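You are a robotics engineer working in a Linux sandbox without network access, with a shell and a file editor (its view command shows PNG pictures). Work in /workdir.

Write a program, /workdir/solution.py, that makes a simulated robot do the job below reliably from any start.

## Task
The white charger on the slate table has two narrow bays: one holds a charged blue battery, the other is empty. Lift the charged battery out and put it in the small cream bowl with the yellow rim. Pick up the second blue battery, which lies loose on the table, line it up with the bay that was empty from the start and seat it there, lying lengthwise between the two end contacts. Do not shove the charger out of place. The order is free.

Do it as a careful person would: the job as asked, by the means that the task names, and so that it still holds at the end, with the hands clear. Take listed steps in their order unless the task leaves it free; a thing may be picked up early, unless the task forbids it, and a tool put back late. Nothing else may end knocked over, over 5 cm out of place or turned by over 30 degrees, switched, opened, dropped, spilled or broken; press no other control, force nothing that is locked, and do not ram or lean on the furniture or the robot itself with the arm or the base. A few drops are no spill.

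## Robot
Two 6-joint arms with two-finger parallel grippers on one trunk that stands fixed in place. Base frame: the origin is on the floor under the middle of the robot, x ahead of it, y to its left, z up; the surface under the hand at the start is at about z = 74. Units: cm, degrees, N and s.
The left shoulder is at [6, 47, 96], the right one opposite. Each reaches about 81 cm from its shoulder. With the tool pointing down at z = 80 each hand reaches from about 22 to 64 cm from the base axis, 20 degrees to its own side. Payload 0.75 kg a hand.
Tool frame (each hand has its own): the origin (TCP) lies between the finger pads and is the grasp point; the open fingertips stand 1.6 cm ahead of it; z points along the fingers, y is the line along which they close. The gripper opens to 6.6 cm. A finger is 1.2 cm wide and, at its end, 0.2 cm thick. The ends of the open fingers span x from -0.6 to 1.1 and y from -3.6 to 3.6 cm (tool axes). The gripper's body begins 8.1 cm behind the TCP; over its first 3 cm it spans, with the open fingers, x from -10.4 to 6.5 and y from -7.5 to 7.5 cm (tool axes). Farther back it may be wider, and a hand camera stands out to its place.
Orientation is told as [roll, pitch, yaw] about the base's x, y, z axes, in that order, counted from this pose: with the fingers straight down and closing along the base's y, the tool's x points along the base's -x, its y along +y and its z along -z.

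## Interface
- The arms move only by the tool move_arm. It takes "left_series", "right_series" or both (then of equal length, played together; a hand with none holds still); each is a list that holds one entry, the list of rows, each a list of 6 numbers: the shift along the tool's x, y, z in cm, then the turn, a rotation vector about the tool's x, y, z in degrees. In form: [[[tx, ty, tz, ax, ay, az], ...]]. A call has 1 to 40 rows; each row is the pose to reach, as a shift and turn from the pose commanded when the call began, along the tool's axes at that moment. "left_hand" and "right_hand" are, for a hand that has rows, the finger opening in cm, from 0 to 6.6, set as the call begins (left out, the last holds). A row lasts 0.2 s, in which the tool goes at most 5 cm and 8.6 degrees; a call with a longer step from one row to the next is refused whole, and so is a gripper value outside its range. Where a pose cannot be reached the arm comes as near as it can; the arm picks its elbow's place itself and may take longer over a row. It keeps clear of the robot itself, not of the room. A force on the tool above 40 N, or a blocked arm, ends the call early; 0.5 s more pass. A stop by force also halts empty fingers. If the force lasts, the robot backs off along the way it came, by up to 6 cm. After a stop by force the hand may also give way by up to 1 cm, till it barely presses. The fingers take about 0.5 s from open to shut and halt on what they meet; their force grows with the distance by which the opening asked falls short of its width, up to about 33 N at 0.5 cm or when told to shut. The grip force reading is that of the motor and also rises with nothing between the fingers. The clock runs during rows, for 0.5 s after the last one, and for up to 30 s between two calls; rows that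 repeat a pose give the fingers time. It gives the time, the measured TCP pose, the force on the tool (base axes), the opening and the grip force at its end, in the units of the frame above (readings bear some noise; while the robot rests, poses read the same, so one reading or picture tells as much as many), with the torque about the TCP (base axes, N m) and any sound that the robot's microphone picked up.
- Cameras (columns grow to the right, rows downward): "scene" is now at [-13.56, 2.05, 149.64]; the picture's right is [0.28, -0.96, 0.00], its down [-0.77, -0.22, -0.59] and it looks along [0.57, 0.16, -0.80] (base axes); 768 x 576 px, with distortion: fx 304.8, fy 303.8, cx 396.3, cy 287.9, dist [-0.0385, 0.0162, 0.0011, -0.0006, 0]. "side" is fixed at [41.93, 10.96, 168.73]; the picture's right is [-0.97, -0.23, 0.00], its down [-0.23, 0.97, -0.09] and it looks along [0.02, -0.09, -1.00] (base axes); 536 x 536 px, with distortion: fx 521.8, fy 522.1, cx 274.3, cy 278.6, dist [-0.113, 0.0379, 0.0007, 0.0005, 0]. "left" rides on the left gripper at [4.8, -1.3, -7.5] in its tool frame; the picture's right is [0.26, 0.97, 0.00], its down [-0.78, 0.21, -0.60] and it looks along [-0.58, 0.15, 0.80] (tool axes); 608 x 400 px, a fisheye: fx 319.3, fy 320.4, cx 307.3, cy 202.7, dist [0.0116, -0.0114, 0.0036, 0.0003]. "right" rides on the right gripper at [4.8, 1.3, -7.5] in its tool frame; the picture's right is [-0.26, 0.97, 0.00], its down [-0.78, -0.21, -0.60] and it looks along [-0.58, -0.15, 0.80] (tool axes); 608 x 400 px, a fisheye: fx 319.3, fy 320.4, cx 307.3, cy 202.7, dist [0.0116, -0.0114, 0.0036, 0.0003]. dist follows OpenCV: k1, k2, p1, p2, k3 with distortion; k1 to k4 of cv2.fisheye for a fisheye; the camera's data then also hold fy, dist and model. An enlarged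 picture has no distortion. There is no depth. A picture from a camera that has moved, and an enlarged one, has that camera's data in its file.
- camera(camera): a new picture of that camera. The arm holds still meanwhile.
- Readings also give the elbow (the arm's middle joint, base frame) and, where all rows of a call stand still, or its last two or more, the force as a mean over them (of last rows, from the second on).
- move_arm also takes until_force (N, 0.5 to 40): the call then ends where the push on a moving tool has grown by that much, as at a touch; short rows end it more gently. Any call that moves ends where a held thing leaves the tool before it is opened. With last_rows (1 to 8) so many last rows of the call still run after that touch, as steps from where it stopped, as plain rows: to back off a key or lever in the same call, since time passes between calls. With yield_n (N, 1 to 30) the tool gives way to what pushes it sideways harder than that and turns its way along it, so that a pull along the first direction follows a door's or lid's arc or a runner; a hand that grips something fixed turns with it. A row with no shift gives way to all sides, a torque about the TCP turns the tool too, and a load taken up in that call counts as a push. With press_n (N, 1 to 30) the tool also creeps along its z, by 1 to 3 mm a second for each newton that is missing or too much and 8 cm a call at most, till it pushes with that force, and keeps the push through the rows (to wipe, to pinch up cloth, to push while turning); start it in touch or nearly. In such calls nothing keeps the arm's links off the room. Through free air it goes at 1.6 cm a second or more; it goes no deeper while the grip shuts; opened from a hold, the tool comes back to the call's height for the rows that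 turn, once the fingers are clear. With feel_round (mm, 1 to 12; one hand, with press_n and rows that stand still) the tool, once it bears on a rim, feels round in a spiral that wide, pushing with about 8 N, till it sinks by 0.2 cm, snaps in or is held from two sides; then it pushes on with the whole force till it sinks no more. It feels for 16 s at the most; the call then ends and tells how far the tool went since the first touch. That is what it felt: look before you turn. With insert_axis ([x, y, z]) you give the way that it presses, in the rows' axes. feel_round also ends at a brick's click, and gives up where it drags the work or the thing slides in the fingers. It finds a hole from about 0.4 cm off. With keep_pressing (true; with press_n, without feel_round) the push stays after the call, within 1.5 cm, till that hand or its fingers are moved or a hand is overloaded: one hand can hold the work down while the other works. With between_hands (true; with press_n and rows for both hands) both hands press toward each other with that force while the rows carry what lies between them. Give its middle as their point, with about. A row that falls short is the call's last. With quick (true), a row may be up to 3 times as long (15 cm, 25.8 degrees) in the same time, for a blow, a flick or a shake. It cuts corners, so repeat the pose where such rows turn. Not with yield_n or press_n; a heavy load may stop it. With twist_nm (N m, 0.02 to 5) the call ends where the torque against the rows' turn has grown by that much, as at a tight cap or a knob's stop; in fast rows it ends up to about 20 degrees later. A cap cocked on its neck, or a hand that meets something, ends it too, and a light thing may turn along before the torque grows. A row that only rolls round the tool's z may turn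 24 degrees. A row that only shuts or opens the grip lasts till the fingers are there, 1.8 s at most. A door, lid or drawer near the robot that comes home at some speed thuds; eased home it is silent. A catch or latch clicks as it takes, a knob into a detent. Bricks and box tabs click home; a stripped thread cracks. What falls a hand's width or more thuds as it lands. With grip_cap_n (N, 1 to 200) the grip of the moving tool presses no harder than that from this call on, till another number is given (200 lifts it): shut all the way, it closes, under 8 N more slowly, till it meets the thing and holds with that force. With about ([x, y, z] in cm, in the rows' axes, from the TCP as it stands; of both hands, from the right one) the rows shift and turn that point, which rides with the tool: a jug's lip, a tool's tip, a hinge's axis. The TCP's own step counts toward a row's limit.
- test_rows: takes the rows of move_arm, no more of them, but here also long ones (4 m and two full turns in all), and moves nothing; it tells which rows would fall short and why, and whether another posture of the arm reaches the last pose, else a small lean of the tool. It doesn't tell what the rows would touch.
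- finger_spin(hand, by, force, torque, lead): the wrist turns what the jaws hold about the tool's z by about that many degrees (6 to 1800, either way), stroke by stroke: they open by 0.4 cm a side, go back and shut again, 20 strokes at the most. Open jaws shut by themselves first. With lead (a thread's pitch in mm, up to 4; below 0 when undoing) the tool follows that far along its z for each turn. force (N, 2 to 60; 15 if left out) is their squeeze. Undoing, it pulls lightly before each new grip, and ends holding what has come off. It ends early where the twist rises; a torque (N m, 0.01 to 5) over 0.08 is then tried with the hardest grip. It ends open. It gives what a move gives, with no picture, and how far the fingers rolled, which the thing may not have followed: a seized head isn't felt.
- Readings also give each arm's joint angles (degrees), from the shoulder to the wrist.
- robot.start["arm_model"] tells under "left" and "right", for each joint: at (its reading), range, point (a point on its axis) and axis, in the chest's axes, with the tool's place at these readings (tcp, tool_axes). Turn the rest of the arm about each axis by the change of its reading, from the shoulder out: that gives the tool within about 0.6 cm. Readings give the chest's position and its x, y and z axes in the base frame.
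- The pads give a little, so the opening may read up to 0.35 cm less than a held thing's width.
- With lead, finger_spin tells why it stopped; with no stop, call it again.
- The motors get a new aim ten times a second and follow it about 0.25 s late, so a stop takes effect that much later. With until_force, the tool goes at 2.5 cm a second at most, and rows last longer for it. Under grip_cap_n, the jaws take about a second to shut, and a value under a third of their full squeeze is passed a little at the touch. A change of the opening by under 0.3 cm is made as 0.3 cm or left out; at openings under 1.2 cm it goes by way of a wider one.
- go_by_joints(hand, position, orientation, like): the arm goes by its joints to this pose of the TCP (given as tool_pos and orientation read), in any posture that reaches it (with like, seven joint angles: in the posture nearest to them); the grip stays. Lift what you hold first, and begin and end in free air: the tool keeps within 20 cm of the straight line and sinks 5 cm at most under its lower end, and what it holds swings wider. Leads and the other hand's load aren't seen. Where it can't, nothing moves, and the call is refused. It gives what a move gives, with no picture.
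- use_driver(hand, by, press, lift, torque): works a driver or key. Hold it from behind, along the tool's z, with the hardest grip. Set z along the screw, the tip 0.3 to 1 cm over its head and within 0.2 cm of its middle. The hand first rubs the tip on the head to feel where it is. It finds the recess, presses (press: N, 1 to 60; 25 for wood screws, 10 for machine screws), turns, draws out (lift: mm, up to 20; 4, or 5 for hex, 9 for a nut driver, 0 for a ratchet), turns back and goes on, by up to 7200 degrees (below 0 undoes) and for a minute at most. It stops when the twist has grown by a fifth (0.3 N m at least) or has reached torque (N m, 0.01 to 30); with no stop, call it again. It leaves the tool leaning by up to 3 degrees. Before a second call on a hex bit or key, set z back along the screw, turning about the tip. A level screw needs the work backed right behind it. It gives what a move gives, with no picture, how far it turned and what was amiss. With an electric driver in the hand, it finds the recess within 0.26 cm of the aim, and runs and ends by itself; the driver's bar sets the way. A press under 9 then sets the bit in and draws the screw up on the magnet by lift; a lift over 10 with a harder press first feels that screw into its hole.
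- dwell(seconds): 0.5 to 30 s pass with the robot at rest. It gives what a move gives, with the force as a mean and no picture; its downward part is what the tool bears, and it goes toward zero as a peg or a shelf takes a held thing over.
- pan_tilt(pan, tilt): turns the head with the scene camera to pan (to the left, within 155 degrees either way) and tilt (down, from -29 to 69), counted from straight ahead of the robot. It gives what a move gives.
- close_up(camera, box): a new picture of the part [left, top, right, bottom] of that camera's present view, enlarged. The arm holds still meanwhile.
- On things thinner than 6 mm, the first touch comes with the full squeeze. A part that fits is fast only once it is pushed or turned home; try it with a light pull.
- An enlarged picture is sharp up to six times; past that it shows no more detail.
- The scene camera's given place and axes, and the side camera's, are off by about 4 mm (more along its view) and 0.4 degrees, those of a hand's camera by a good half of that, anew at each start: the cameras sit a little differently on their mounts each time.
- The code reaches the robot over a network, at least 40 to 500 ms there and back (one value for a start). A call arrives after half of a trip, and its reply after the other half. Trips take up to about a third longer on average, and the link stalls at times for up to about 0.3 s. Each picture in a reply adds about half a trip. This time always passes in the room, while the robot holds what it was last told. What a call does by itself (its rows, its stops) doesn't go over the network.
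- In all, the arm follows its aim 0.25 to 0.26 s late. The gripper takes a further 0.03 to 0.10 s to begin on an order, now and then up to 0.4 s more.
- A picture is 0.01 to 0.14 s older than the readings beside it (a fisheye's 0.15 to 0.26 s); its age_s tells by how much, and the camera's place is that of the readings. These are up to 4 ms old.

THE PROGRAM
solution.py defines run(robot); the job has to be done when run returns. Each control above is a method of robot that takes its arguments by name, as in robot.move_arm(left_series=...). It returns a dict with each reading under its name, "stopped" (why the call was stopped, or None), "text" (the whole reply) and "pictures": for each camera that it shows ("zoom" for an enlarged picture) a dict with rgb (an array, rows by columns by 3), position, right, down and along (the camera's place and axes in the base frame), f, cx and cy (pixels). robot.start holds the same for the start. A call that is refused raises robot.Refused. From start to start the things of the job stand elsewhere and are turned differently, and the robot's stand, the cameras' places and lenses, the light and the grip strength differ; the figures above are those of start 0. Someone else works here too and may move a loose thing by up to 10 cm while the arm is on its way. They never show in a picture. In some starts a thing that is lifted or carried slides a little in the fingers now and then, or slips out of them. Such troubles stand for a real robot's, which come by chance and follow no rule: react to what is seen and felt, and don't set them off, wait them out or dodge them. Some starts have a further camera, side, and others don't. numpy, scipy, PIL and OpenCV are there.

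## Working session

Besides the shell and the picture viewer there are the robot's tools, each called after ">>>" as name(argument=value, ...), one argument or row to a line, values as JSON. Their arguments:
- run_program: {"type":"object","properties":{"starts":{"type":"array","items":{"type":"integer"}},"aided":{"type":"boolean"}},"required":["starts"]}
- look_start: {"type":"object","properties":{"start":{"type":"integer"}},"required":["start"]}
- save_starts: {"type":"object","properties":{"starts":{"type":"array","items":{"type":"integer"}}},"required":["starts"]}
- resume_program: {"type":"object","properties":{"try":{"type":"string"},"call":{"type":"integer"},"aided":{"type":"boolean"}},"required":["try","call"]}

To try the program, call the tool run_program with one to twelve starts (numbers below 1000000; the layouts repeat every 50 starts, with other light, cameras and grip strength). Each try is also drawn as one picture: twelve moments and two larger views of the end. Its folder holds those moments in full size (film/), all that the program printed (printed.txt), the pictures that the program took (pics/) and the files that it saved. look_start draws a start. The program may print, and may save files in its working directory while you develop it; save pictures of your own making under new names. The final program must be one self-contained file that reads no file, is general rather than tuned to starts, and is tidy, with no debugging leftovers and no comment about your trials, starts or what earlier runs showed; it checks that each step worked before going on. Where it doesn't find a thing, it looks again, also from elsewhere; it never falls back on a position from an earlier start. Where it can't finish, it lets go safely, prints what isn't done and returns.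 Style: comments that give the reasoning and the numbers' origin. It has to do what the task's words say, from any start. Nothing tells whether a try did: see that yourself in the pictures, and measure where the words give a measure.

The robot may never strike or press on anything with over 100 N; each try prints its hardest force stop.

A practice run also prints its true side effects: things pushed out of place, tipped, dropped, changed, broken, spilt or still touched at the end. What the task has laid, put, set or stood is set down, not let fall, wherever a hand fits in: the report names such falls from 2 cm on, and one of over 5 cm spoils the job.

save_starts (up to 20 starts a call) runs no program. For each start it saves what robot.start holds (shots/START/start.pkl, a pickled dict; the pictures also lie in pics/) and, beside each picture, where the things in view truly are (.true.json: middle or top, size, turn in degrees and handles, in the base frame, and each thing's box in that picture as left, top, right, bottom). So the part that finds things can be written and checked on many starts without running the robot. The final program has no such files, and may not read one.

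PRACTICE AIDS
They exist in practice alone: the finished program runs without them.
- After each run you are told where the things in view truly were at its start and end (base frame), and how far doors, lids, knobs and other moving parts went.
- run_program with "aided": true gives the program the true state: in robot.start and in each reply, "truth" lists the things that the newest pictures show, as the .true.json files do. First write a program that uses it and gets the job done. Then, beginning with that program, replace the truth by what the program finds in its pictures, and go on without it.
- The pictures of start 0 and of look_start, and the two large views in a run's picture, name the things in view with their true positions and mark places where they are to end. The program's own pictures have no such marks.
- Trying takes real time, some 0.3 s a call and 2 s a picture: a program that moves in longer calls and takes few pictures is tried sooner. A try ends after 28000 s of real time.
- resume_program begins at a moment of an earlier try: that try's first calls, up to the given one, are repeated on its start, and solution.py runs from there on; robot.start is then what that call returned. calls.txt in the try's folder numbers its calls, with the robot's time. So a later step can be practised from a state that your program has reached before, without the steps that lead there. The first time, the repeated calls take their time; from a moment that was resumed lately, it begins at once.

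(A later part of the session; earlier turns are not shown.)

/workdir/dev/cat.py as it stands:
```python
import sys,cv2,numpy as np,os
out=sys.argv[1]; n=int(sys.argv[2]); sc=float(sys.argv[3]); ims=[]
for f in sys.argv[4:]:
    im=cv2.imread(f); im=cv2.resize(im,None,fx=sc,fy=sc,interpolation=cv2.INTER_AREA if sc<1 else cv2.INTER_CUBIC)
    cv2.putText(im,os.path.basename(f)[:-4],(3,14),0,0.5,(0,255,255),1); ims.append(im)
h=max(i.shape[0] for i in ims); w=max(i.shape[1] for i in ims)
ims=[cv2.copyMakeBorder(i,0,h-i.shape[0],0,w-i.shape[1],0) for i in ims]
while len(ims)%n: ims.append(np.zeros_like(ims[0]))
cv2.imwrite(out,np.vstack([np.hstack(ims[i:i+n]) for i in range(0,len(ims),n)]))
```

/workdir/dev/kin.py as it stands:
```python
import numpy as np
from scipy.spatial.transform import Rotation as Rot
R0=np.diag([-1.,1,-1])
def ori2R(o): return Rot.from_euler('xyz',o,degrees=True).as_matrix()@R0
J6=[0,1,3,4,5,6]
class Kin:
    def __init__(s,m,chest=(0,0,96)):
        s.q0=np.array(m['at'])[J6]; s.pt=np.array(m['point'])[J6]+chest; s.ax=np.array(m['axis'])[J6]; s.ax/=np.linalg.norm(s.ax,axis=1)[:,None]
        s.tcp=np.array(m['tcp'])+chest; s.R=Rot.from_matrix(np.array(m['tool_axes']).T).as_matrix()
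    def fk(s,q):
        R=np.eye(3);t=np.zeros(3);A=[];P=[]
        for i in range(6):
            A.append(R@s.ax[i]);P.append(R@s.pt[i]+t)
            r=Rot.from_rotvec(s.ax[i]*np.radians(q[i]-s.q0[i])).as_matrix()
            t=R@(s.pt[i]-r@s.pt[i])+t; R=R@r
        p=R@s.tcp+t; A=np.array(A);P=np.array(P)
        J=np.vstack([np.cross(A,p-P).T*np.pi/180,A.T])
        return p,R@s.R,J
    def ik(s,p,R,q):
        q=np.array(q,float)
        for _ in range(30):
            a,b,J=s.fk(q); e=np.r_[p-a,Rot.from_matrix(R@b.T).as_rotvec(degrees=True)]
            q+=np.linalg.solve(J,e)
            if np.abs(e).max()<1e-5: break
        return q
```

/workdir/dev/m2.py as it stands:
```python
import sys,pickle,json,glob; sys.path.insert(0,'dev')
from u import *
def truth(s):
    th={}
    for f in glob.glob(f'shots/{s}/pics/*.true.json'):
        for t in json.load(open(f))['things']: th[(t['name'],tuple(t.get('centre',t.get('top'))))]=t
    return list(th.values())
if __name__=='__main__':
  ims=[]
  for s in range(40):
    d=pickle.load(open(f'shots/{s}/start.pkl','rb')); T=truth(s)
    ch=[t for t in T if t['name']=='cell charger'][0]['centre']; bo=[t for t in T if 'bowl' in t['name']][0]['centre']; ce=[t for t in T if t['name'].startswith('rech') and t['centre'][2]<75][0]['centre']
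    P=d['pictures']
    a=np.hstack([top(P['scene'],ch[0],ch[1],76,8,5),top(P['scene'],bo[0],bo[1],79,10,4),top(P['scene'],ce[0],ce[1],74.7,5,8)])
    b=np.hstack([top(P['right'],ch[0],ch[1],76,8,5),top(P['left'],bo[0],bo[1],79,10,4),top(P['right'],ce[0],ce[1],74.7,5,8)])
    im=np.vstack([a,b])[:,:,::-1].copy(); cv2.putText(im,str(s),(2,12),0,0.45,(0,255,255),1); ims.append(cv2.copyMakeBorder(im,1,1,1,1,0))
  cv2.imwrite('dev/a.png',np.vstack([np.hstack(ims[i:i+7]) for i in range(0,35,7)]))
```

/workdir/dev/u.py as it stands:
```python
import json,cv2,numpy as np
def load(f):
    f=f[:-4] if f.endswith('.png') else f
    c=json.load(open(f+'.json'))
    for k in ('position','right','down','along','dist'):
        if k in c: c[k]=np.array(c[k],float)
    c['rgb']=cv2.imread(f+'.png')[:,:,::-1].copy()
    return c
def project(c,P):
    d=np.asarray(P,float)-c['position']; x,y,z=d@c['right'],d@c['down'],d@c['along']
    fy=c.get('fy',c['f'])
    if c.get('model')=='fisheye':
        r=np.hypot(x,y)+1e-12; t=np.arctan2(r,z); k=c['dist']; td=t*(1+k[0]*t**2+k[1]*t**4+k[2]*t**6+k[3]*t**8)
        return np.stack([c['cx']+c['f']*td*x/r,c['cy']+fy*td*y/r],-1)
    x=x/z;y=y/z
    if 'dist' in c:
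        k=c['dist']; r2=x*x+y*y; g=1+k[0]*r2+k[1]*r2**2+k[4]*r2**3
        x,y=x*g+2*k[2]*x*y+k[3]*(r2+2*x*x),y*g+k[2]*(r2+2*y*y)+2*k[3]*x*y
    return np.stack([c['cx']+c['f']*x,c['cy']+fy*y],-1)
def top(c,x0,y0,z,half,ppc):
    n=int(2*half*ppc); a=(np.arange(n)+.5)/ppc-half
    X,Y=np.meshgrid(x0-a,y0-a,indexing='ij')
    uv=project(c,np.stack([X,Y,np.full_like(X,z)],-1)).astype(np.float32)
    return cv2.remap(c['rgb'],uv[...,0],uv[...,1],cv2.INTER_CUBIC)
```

```bash
cd /workdir && cat solution.py; cat dev/an1.py dev/an2.py; ls runs/* runs/005_start1/pics; python3 -c "
import pickle
d=pickle.load(open('shots/0/start.pkl','rb'))
for k,v in d.items():
    if k=='pictures':
        for c,p in v.items(): print(c,{a:b for a,b in p.items() if a!='rgb'})
    else: print(k,v)
"; nproc
```

```text
import numpy as np, cv2, pickle, json
from scipy.spatial.transform import Rotation as Rot
R0=np.diag([-1.,1,-1])
def ori2R(o): return Rot.from_euler('xyz',o,degrees=True).as_matrix()@R0
def rot(ax,a): return Rot.from_euler(ax,a,degrees=True).as_matrix()
def tool(yaw=0,pitch=0,roll=0):
    # pitch>0: fingers point forward (+x at yaw 0); roll>0: fingers point to +y
    return rot('z',yaw)@rot('x',roll)@rot('y',-pitch)@R0
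def proj(c,P):
    d=np.array(P,float)-c['position']; x,y,z=d@c['right'],d@c['down'],d@c['along']
    if c.get('model')=='fisheye':
        r=np.hypot(x,y); t=np.arctan2(r,z); return c['cx']+c['f']*t*x/r,c['cy']+c['f']*t*y/r
    return c['cx']+c['f']*x/z,c['cy']+c['f']*y/z
class A:
    def __init__(s,robot,h):
        s.r=robot;s.h=h;st=robot.start
        s.p=np.array(st[h+'_tool_pos']);s.R=ori2R(st[h+'_orientation'])
    def go(s,p,R,v=3,hold=2,**kw):
        d=s.R.T@(np.array(p)-s.p); w=Rot.from_matrix(s.R.T@R).as_rotvec(degrees=True)
        n=int(max(np.linalg.norm(d)/v,np.linalg.norm(w)/7))+1
        rows=[list(np.r_[d,w]*(i+1)/n) for i in range(n)]
        rows+=[rows[-1]]*hold
        o=s.r.move_arm(**{s.h+'_series':[[[float(x) for x in r] for r in rows]]},**kw)
        s.p=np.array(p,float);s.R=R
        e=Rot.from_matrix(ori2R(o[s.h+'_orientation'])@R.T).as_rotvec(degrees=True)
        print('cmd',np.round(p,2),'err',np.round(o[s.h+'_tool_pos']-s.p,2),np.round(e,1),'F',o[s.h+'_ft_force'],o['stopped'],o[s.h+'_opening'],o[s.h+'_joint angles'],o['time_s'])
        s.o=o
        return o
def zoom(robot,cam,p,P,w):
    u,v=proj(p,P); H,W=p['rgb'].shape[:2]; h=w*H/W
    u=np.clip(u,w,W-w); v=np.clip(v,h,H-h)
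    o=robot.close_up(camera=cam,box=[int(u-w),int(v-h),int(u+w),int(v+h)])
    return o['pictures']['zoom']
def run(robot):
    T={t['name']:t for t in robot.start['truth']}
    b=np.array(T['left charger bay']['top'])
    L=A(robot,'left');R=A(robot,'right')
    L.go([36,36,105],R0)
    log=[]
    def rec(o,tag):
        log.append(dict(tag=tag,p=R.p.copy(),R=R.R.copy(),o={k:v for k,v in o.items() if k not in('pictures','text')}))
    def pic():
        o=robot.camera(camera='right'); log[-1]['pic']=o['pictures']['right']; log[-1]['opic']={k:v for k,v in o.items() if k not in('pictures','text')}
    Rt=tool(0,28,10)
    p0=b+[-3,-1,7.5]
    rec(R.go(p0+[0,0,5],Rt),'go'); rec(R.go(p0,Rt),'go'); pic()
    for ax in range(3):
        for sg in (1,-1,-1,1):
            for k in range(5):
                d=np.zeros(3); d[ax]=sg*0.4
                rec(R.go(R.p+d,Rt,hold=1),f'step{ax}')
                if k in (2,4): pic()
    rec(R.go(p0+[0,0,3],Rt),'up')
    for k in range(6): rec(robot.dwell(seconds=2),'dwell')
    pic()
    rng=np.random.default_rng(0)
    for k in range(24):
        rec(R.go(p0+rng.uniform(-1.5,1.5,3),Rot.from_rotvec(rng.uniform(-3,3,3),degrees=True).as_matrix()@Rt),'rand')
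        if k%2: pic()
    for P,Rr in ((b+[-8,-2,12],tool(0,15,10)),(b+[-3,-4,9],tool(25,25,0)),(b+[-3,0,8],tool(-20,35,20)),(b+[-12,-5,14],tool(0,0,0))):
        rec(R.go(P,Rr),'far'); pic()
    pickle.dump(dict(log=log,model=robot.start['arm_model'],truth=robot.start['truth']),open('log.pkl','wb'))
import sys,pickle; sys.path.insert(0,'dev')
from kin import *
np.set_printoptions(precision=2,suppress=True,linewidth=200)
d=pickle.load(open(sys.argv[1]+'/log.pkl','rb')); K=Kin(d['model']['right'])
prev=None;rows=[]
for l in d['log']:
    o=l['o']; q=np.array(o['right_joint angles'])[J6]
    p,R,J=K.fk(q)
    qm=K.ik(np.array(o['right_tool_pos']),ori2R(o['right_orientation']),q); qc=K.ik(l['p'],l['R'],q)
    F=np.r_[o.get('right_mean force',o['right_ft_force']),o['right_moment']]
    tau=J[:3].T@F[:3]*180/np.pi/100+J[3:].T@F[3:]
    rows.append((l['tag'],qc,qm,tau,p-o['right_tool_pos'],q))
pickle.dump(rows,open('dev/rows.pkl','wb'))
print('fk err',np.abs([r[4] for r in rows]).max(0), np.std([r[2]-r[5] for r in rows],0))
import cv2
W=1500;im=np.full((6*170,W,3),255,np.uint8)
qc=np.array([r[1] for r in rows]);qm=np.array([r[2] for r in rows]);tau=np.array([r[3] for r in rows])
n=93
for j in range(6):
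    lo=min(qc[1:n,j].min(),qm[1:n,j].min());hi=max(qc[1:n,j].max(),qm[1:n,j].max())
    for arr,c in((qc,(0,0,255)),(qm,(255,0,0))):
        pts=np.array([(10+i*11,j*170+160-(arr[i,j]-lo)/(hi-lo)*150) for i in range(1,n)],np.int32); cv2.polylines(im,[pts],False,c,1,cv2.LINE_AA)
    e=(qc-qm)[:,j]; t=tau[:,j]
    for i in range(len(e)): cv2.circle(im,(int(1100+(e[i]-e.min())/np.ptp(e)*350),int(j*170+160-(t[i]-t.min())/np.ptp(t)*150)),2,(0,100,0),-1)
    cv2.putText(im,f'{j}: range {hi-lo:.1f} lag {e.min():.2f}..{e.max():.2f} tau {t.min():.2f}..{t.max():.2f}',(10,j*170+15),0,0.5,(0,0,0),1)
    print(j,np.percentile(e,[0,10,90,100]),np.percentile(t,[0,10,90,100]))
cv2.imwrite('dev/a.png',im)
import sys,pickle; sys.path.insert(0,'dev')
from fitcore import *; from kin import *
np.set_printoptions(precision=2,suppress=True,linewidth=200)
X,Y,Z=np.eye(3)
def charger(eye,E0):
    dx0,dx1,dy,lx,ly,lr,lh,r,L=-4.85,-2.85,2.25,-3.85,3.6,.39,.09,.62,5.85; parts=[]
    parts+=[segment([dx0,-dy+.1,.01],[dx0,dy-.1,.01],-X,e_display,24),segment([dx1,-dy+.1,.01],[dx1,dy-.1,.01],X,e_display,24)]
    for s in (1,-1):
        parts+=[segment([dx0+.1,s*dy,.01],[dx1-.1,s*dy,.01],s*Y,e_display,12)]
        c=np.array([lx,s*ly,0]); P,T,O,K=ring(c,X,Y,lr,e_lamp,16); P[:,2]=lh*(O@unit((E0-c)*[1,1,0])<0); parts.append((P,T,O,K))
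        if s*E0[1]<4.9: parts+=[rounded([-L+r+.2,s*(5-r),-r],[L-r-.2,s*(5-r),-r],r,s*Y+.3*Z,e_body,36,eye)]
        if s*E0[0]<5.7: parts+=[rounded([s*(L-r),-4.2,-r],[s*(L-r),4.2,-r],r,s*X+.3*Z,e_body,30,eye)]
    return join(parts)
d=pickle.load(open(sys.argv[1]+'/log.pkl','rb')); c=np.array(eval(sys.argv[2]))
x=None;ims=[]
for l in d['log']:
    if 'pic' not in l: continue
    v=View(l['pic']); o=l['o']; tcp=np.array(o['right_tool_pos'])
    def ol(x,_):
        D=turn(x[3:]); p=D@(v.pos-tcp)+tcp-c+x[:3]; R=D@v.R; Q,T,O,K=charger(p,v.pos-c); return (Q-p)@R,T@R,O@R,K
    sig=np.array([1,1,1,4,4,4.])
    if x is None:
        best=None; rng=np.random.default_rng(0)
        for k in range(25):
            y,r,obs,sd=fit([v],ol,rng.normal(size=6)*sig*.5,np.zeros(6),sig,[30,20,12,8,5,3,2]); n=(abs(r)<.7).sum()
            if best is None or n>best[0]: best=(n,y)
        x=best[1]
    x,r,obs,sd=fit([v],ol,x,x,sig,[15,10,8,5,3,2,2])
    print(l['tag'],tcp,x,(abs(r)<.7).sum(),np.array(o['right_joint angles'])[J6]) if len(sys.argv)<4 or len(ims)%3==0 or l['tag']=='far' else 0
    ims.append(draw(v,ol(x,0)[0],obs[0]))
cv2.imwrite('dev/a.png',np.hstack([ims[0],ims[-2]]))
runs/003_start0:
calls.txt
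film
film.png
pics
printed.txt
solution.py

runs/004_start3:
calls.txt
film
film.png
pics
printed.txt
solution.py

runs/005_start1:
calls.txt
film
film.png
log.pkl
pics
printed.txt
solution.py

runs/005_start1/pics:
000_left.json
000_left.png
000_right.json
000_right.png
000_scene.json
000_scene.png
000_side.json
000_side.png
005_right.json
005_right.png
010_right.json
010_right.png
014_right.json
014_right.png
019_right.json
019_right.png
022_right.json
022_right.png
027_right.json
027_right.png
031_right.json
031_right.png
036_right.json
036_right.png
039_right.json
039_right.png
044_right.json
044_right.png
048_right.json
048_right.png
052_right.json
052_right.png
056_right.json
056_right.png
061_right.json
061_right.png
065_right.json
065_right.png
069_right.json
069_right.png
073_right.json
073_right.png
078_right.json
078_right.png
082_right.json
082_right.png
087_right.json
087_right.png
090_right.json
090_right.png
095_right.json
095_right.png
099_right.json
099_right.png
103_right.json
103_right.png
107_right.json
107_right.png
118_right.json
118_right.png
121_right.json
121_right.png
125_right.json
125_right.png
128_right.json
128_right.png
132_right.json
132_right.png
135_right.json
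135_right.png
138_right.json
138_right.png
142_right.json
142_right.png
145_right.json
145_right.png
149_right.json
149_right.png
152_right.json
152_right.png
156_right.json
156_right.png
159_right.json
159_right.png
161_right.json
161_right.png
164_right.json
164_right.png
166_right.json
166_right.png
168_right.json
168_right.png

runs/005_start9:
calls.txt
film
film.png
log.pkl
pics
printed.txt
solution.py
stopped None
text time_s: 0.0
left_tool_pos: [33.5, 11.44, 103.37]
left_orientation: [0.6, 0.5, 0.0]
left_ft_force: [0.2, -0.9, 0.7]
left_moment: [0.02, 0.01, -0.02]
left_opening: 6.6
left_finger_force: 0.1
left_joint angles: [52.3, 18.6, 0.0, 69.8, 0.1, 92.4, 52.2]
left_elbow: [15.3, 35.0, 122.5]
right_tool_pos: [33.77, -10.46, 103.76]
right_orientation: [-0.6, 0.6, 0.1]
right_ft_force: [-0.2, -0.4, -0.8]
right_moment: [0.01, -0.04, -0.01]
right_opening: 6.6
right_finger_force: 0.1
right_joint angles: [52.7, 20.9, 0.0, 65.6, 0.2, 94.4, 52.6]
right_elbow: [15.9, -34.1, 121.89]
chest position: [-0.02, 0.02, 96.01]
chest axes: [[1.0, 0.0, 0.0], [0.0, 1.0, 0.0], [0.0, 0.0, 1.0]]
head pan, tilt: [16.1, 53.6]
time_s 0.0
left_tool_pos [33.5, 11.44, 103.37]
left_orientation [0.6, 0.5, 0.0]
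left_ft_force [0.2, -0.9, 0.7]
left_moment [0.02, 0.01, -0.02]
left_opening 6.6
left_finger_force 0.1
left_joint angles [52.3, 18.6, 0.0, 69.8, 0.1, 92.4, 52.2]
left_elbow [15.3, 35.0, 122.5]
right_tool_pos [33.77, -10.46, 103.76]
right_orientation [-0.6, 0.6, 0.1]
right_ft_force [-0.2, -0.4, -0.8]
right_moment [0.01, -0.04, -0.01]
right_opening 6.6
right_finger_force 0.1
right_joint angles [52.7, 20.9, 0.0, 65.6, 0.2, 94.4, 52.6]
right_elbow [15.9, -34.1, 121.89]
chest position [-0.02, 0.02, 96.01]
chest axes [[1.0, 0.0, 0.0], [0.0, 1.0, 0.0], [0.0, 0.0, 1.0]]
head pan, tilt [16.1, 53.6]
scene {'position': array([-13.56,   2.05, 149.64]), 'right': array([ 0.2765, -0.961 ,  0.    ]), 'down': array([-0.7734, -0.2225, -0.5936]), 'along': array([ 0.5705,  0.1642, -0.8047]), 'f': 304.8, 'cx': 396.3, 'cy': 287.9, 'fy': 303.8, 'dist': array([-0.0385,  0.0162,  0.0011, -0.0006,  0.    ]), 'model': 'radial', 'age_s': 0.04}
right {'position': array([ 29.14,  -9.08, 111.29]), 'right': array([ 0.2551,  0.9668, -0.0137]), 'down': array([ 0.7829, -0.1982,  0.5897]), 'along': array([ 0.5673, -0.1612, -0.8076]), 'f': 319.3, 'cx': 307.3, 'cy': 202.7, 'fy': 320.4, 'dist': array([ 0.0116, -0.0114,  0.0036,  0.0003]), 'model': 'fisheye', 'age_s': 0.217}
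left {'position': array([ 28.8 ,  10.12, 110.94]), 'right': array([-0.2546,  0.967 ,  0.0115]), 'down': array([0.7819, 0.1989, 0.5908]), 'along': array([ 0.5689,  0.1594, -0.8068]), 'f': 319.3, 'cx': 307.3, 'cy': 202.7, 'fy': 320.4, 'dist': array([ 0.0116, -0.0114,  0.0036,  0.0003]), 'model': 'fisheye', 'age_s': 0.231}
side {'position': array([ 41.93,  10.96, 168.73]), 'right': array([-0.973 , -0.2308,  0.    ]), 'down': array([-0.2298,  0.9689, -0.0919]), 'along': array([ 0.0212, -0.0894, -0.9958]), 'f': 521.8, 'cx': 274.3, 'cy': 278.6, 'fy': 522.1, 'dist': array([-0.113 ,  0.0379,  0.0007,  0.0005,  0.    ]), 'model': 'radial', 'age_s': 0.029}
arm_model {'left': {'at': [52.25, 18.64, 0.0, 69.79, 0.13, 92.37, 52.2], 'range': [[-175.0, 175.0], [-104.0, 70.0], [0.0, 0.0], [2.0, 178.0], [-175.0, 175.0], [-105.0, 126.0], [-175.0, 175.0]], 'point': [[6.0, 47.0, -4.8], [6.0, 47.0, 0.0], [6.0, 47.0, 0.0], [15.32, 34.96, 26.52], [27.56, 19.15, 27.07], [33.68, 11.24, 27.34], [33.58, 11.34, 16.87]], 'axis': [[0.0, 0.0, -1.0], [0.7907, 0.6122, 0.0], [0.0, 0.0, 0.0], [0.7907, 0.6122, 0.0], [-0.6119, 0.7904, -0.0274], [0.7908, 0.6121, -0.0022], [0.0103, -0.0097, 0.9999]], 'slides': [False, False, False, False, False, False, False], 'tcp': [33.49, 11.44, 7.37], 'tool_axes': [[-1.0, 0.0003, 0.0095], [0.0003, 1.0, 0.0097], [-0.0095, 0.0097, -0.9999]]}, 'right': {'at': [52.68, 20.88, 0.0, 65.63, 0.18, 94.38, 52.56], 'range': [[-175.0, 175.0], [-104.0, 70.0], [0.0, 0.0], [2.0, 178.0], [-175.0, 175.0], [-105.0, 126.0], [-175.0, 175.0]], 'point': [[6.0, -47.0, -4.81], [6.0, -47.0, 0.0], [6.0, -47.0, 0.0], [15.85, -34.07, 25.91], [27.95, -18.2, 27.13], [34.01, -10.26, 27.74], [33.88, -10.37, 17.26]], 'axis': [[0.0, 0.0, 1.0], [-0.7953, 0.6062, 0.0], [0.0, 0.0, 0.0], [-0.7953, 0.6062, 0.0],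 [0.6051, 0.7938, 0.0609], [-0.7954, 0.606, 0.0031], [-0.0119, -0.0104, -0.9999]], 'slides': [False, False, False, False, False, False, False], 'tcp': [33.78, -10.47, 7.77], 'tool_axes': [[-0.9999, -0.0015, 0.0111], [-0.0016, 0.9999, -0.0104], [-0.0111, -0.0104, -0.9999]]}}
2
```

```bash
cd /workdir && python3 - <<'E'
import sys; sys.path.insert(0,'dev')
from m2 import truth
for s in range(40):
    T=truth(s)
    ch=[t for t in T if t['name']=='cell charger'][0]['centre']; bo=[t for t in T if 'bowl' in t['name']][0]['centre']; ce=[t for t in T if t['name'].startswith('rech') and t['centre'][2]<75][0]
    print(s,ch[:2],bo[:2],ce['centre'][:2],round((ce['yaw']+90+180)%360-180))
print(truth(0))
E
```

```text
0 [49.7, 0.0] [48.9, 20.9] [54.9, -17.5] -81
1 [44.6, -5.0] [35.8, 13.7] [39.6, -27.8] -129
2 [54.6, -5.0] [37.5, 9.5] [57.7, -15.2] 64
3 [44.7, -10.0] [27.2, 7.5] [32.0, -28.8] 134
4 [49.7, 0.0] [34.0, 24.3] [42.3, -23.8] -5
5 [44.7, -5.0] [48.7, 11.8] [25.6, -19.7] -60
6 [49.6, -10.0] [44.3, 14.9] [58.3, -26.9] -180
7 [44.6, -5.0] [40.5, 19.8] [36.5, -32.7] -101
8 [49.6, -10.0] [53.6, 11.5] [54.8, -34.6] 150
9 [49.7, -5.0] [37.8, 21.7] [47.8, -29.8] 72
10 [49.6, -5.0] [38.9, 15.7] [38.1, -32.6] 136
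11 [44.6, -5.0] [44.6, 17.3] [48.0, -16.9] 11
12 [44.7, -10.0] [48.6, 10.9] [53.4, -31.4] -94
13 [44.6, -5.0] [34.1, 10.8] [34.4, -23.7] -143
14 [49.7, 0.0] [36.6, 18.9] [56.8, -15.9] 147
15 [44.6, -5.0] [37.0, 17.4] [36.3, -29.5] -61
16 [44.6, -10.0] [45.2, 13.8] [51.3, -18.8] 62
17 [49.6, -5.0] [38.6, 22.3] [35.2, -17.8] 36
18 [49.7, 0.0] [45.9, 20.9] [55.0, -19.2] -155
19 [44.6, -5.0] [38.2, 22.2] [44.0, -24.0] 54
20 [44.7, -5.0] [46.1, 12.2] [46.7, -22.5] 177
21 [49.6, -5.0] [43.4, 16.7] [57.1, -14.9] -165
22 [44.6, -5.0] [42.7, 10.4] [38.1, -18.3] 153
23 [44.6, -5.0] [35.7, 17.9] [42.8, -17.3] 100
24 [49.7, -5.0] [35.9, 19.1] [59.2, -22.2] -48
25 [49.7, 0.0] [45.3, 20.5] [39.0, -16.0] 21
26 [44.7, -5.0] [33.7, 20.6] [30.6, -10.2] -76
27 [44.6, -5.0] [42.7, 15.7] [47.9, -22.0] -129
28 [49.6, -5.0] [41.0, 21.6] [60.0, -20.4] 92
29 [44.6, -5.0] [34.9, 19.0] [38.8, -22.5] -109
30 [49.6, -5.0] [40.0, 23.3] [33.5, -23.8] -34
31 [44.6, -5.0] [43.9, 10.4] [44.4, -19.4] 117
32 [44.6, -10.0] [43.2, 17.0] [32.7, -17.3] -120
33 [44.6, -5.0] [40.1, 21.4] [31.6, -24.1] -145
34 [44.7, 0.0] [47.4, 20.2] [40.1, -16.8] -75
35 [49.6, -10.0] [53.5, 14.8] [41.2, -25.0] 57
36 [49.7, 0.0] [35.2, 16.3] [34.9, -20.1] -116
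37 [44.6, -5.0] [44.5, 20.9] [26.7, -21.5] 163
38 [49.6, -10.0] [34.8, 4.9] [40.7, -30.7] -124
39 [44.6, -5.0] [33.0, 12.3] [48.0, -28.7] 179
[{'name': 'rechargeable cell', 'centre': [51.3, -2.1, 76.7], 'size': [1.4, 4.9, 1.4], 'yaw': -90.0, 'tilt': 9, 'foot_top_z': [75.9, 77.5]}, {'name': 'small mixing bowl', 'centre': [48.9, 20.9, 76.8], 'size': [15.0, 15.0, 5.6], 'yaw': -68.0, 'tilt': 0, 'foot_top_z': [74.0, 79.6], 'box': [283, 142, 402, 247]}, {'name': 'rechargeable cell', 'centre': [54.9, -17.5, 74.7], 'size': [1.4, 4.9, 1.4], 'yaw': -171.0, 'tilt': 0, 'foot_top_z': [74.0, 75.4]}, {'name': 'left charger bay', 'top': [51.2, 2.2, 76.0], 'size': [1.7, 5.3], 'yaw': -90.0}, {'name': 'cell charger', 'centre': [49.7, 0.0, 75.6], 'size': [10.0, 11.7, 3.2], 'yaw': -90.0, 'tilt': 0, 'foot_top_z': [74.0, 77.2], 'box': [144, 106, 227, 203]}, {'name': 'cell charger cord', 'centre': [62.6, 1.6, 77.2], 'corners': [[69.9, 0.0, 77.2], [64.0, 5.6, 78.9], [55.5, 0.0, 75.0], [56.3, -1.9, 74.5]], 'top_z': 82.0, 'box': [174, 209, 217, 279]}]
```

```bash
cd /workdir && ls runs/003_start0/pics runs/004_start3/pics | grep png | tr '\n' ' '; python3 dev/cat.py dev/a.png 3 0.8 start0/pics/000_scene.png start0/pics/000_side.png runs/005_start1/pics/005_right.png $(ls runs/004_start3/pics/*zoom*.png | head -3)
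```

```text
000_left.png 000_right.png 000_scene.png 000_side.png 005_scene.png 006_zoom.png 007_side.png 008_zoom.png 010_right.png 000_left.png 000_right.png 000_scene.png 000_side.png 005_right.png 006_zoom.png 008_right.png 009_zoom.png 011_right.png 012_zoom.png 018_right.png 019_zoom.png 022_right.png 023_zoom.png 026_right.png 027_zoom.png 028_scene.png 029_zoom.png 031_right.png 032_zoom.png 035_zoom.png 
```

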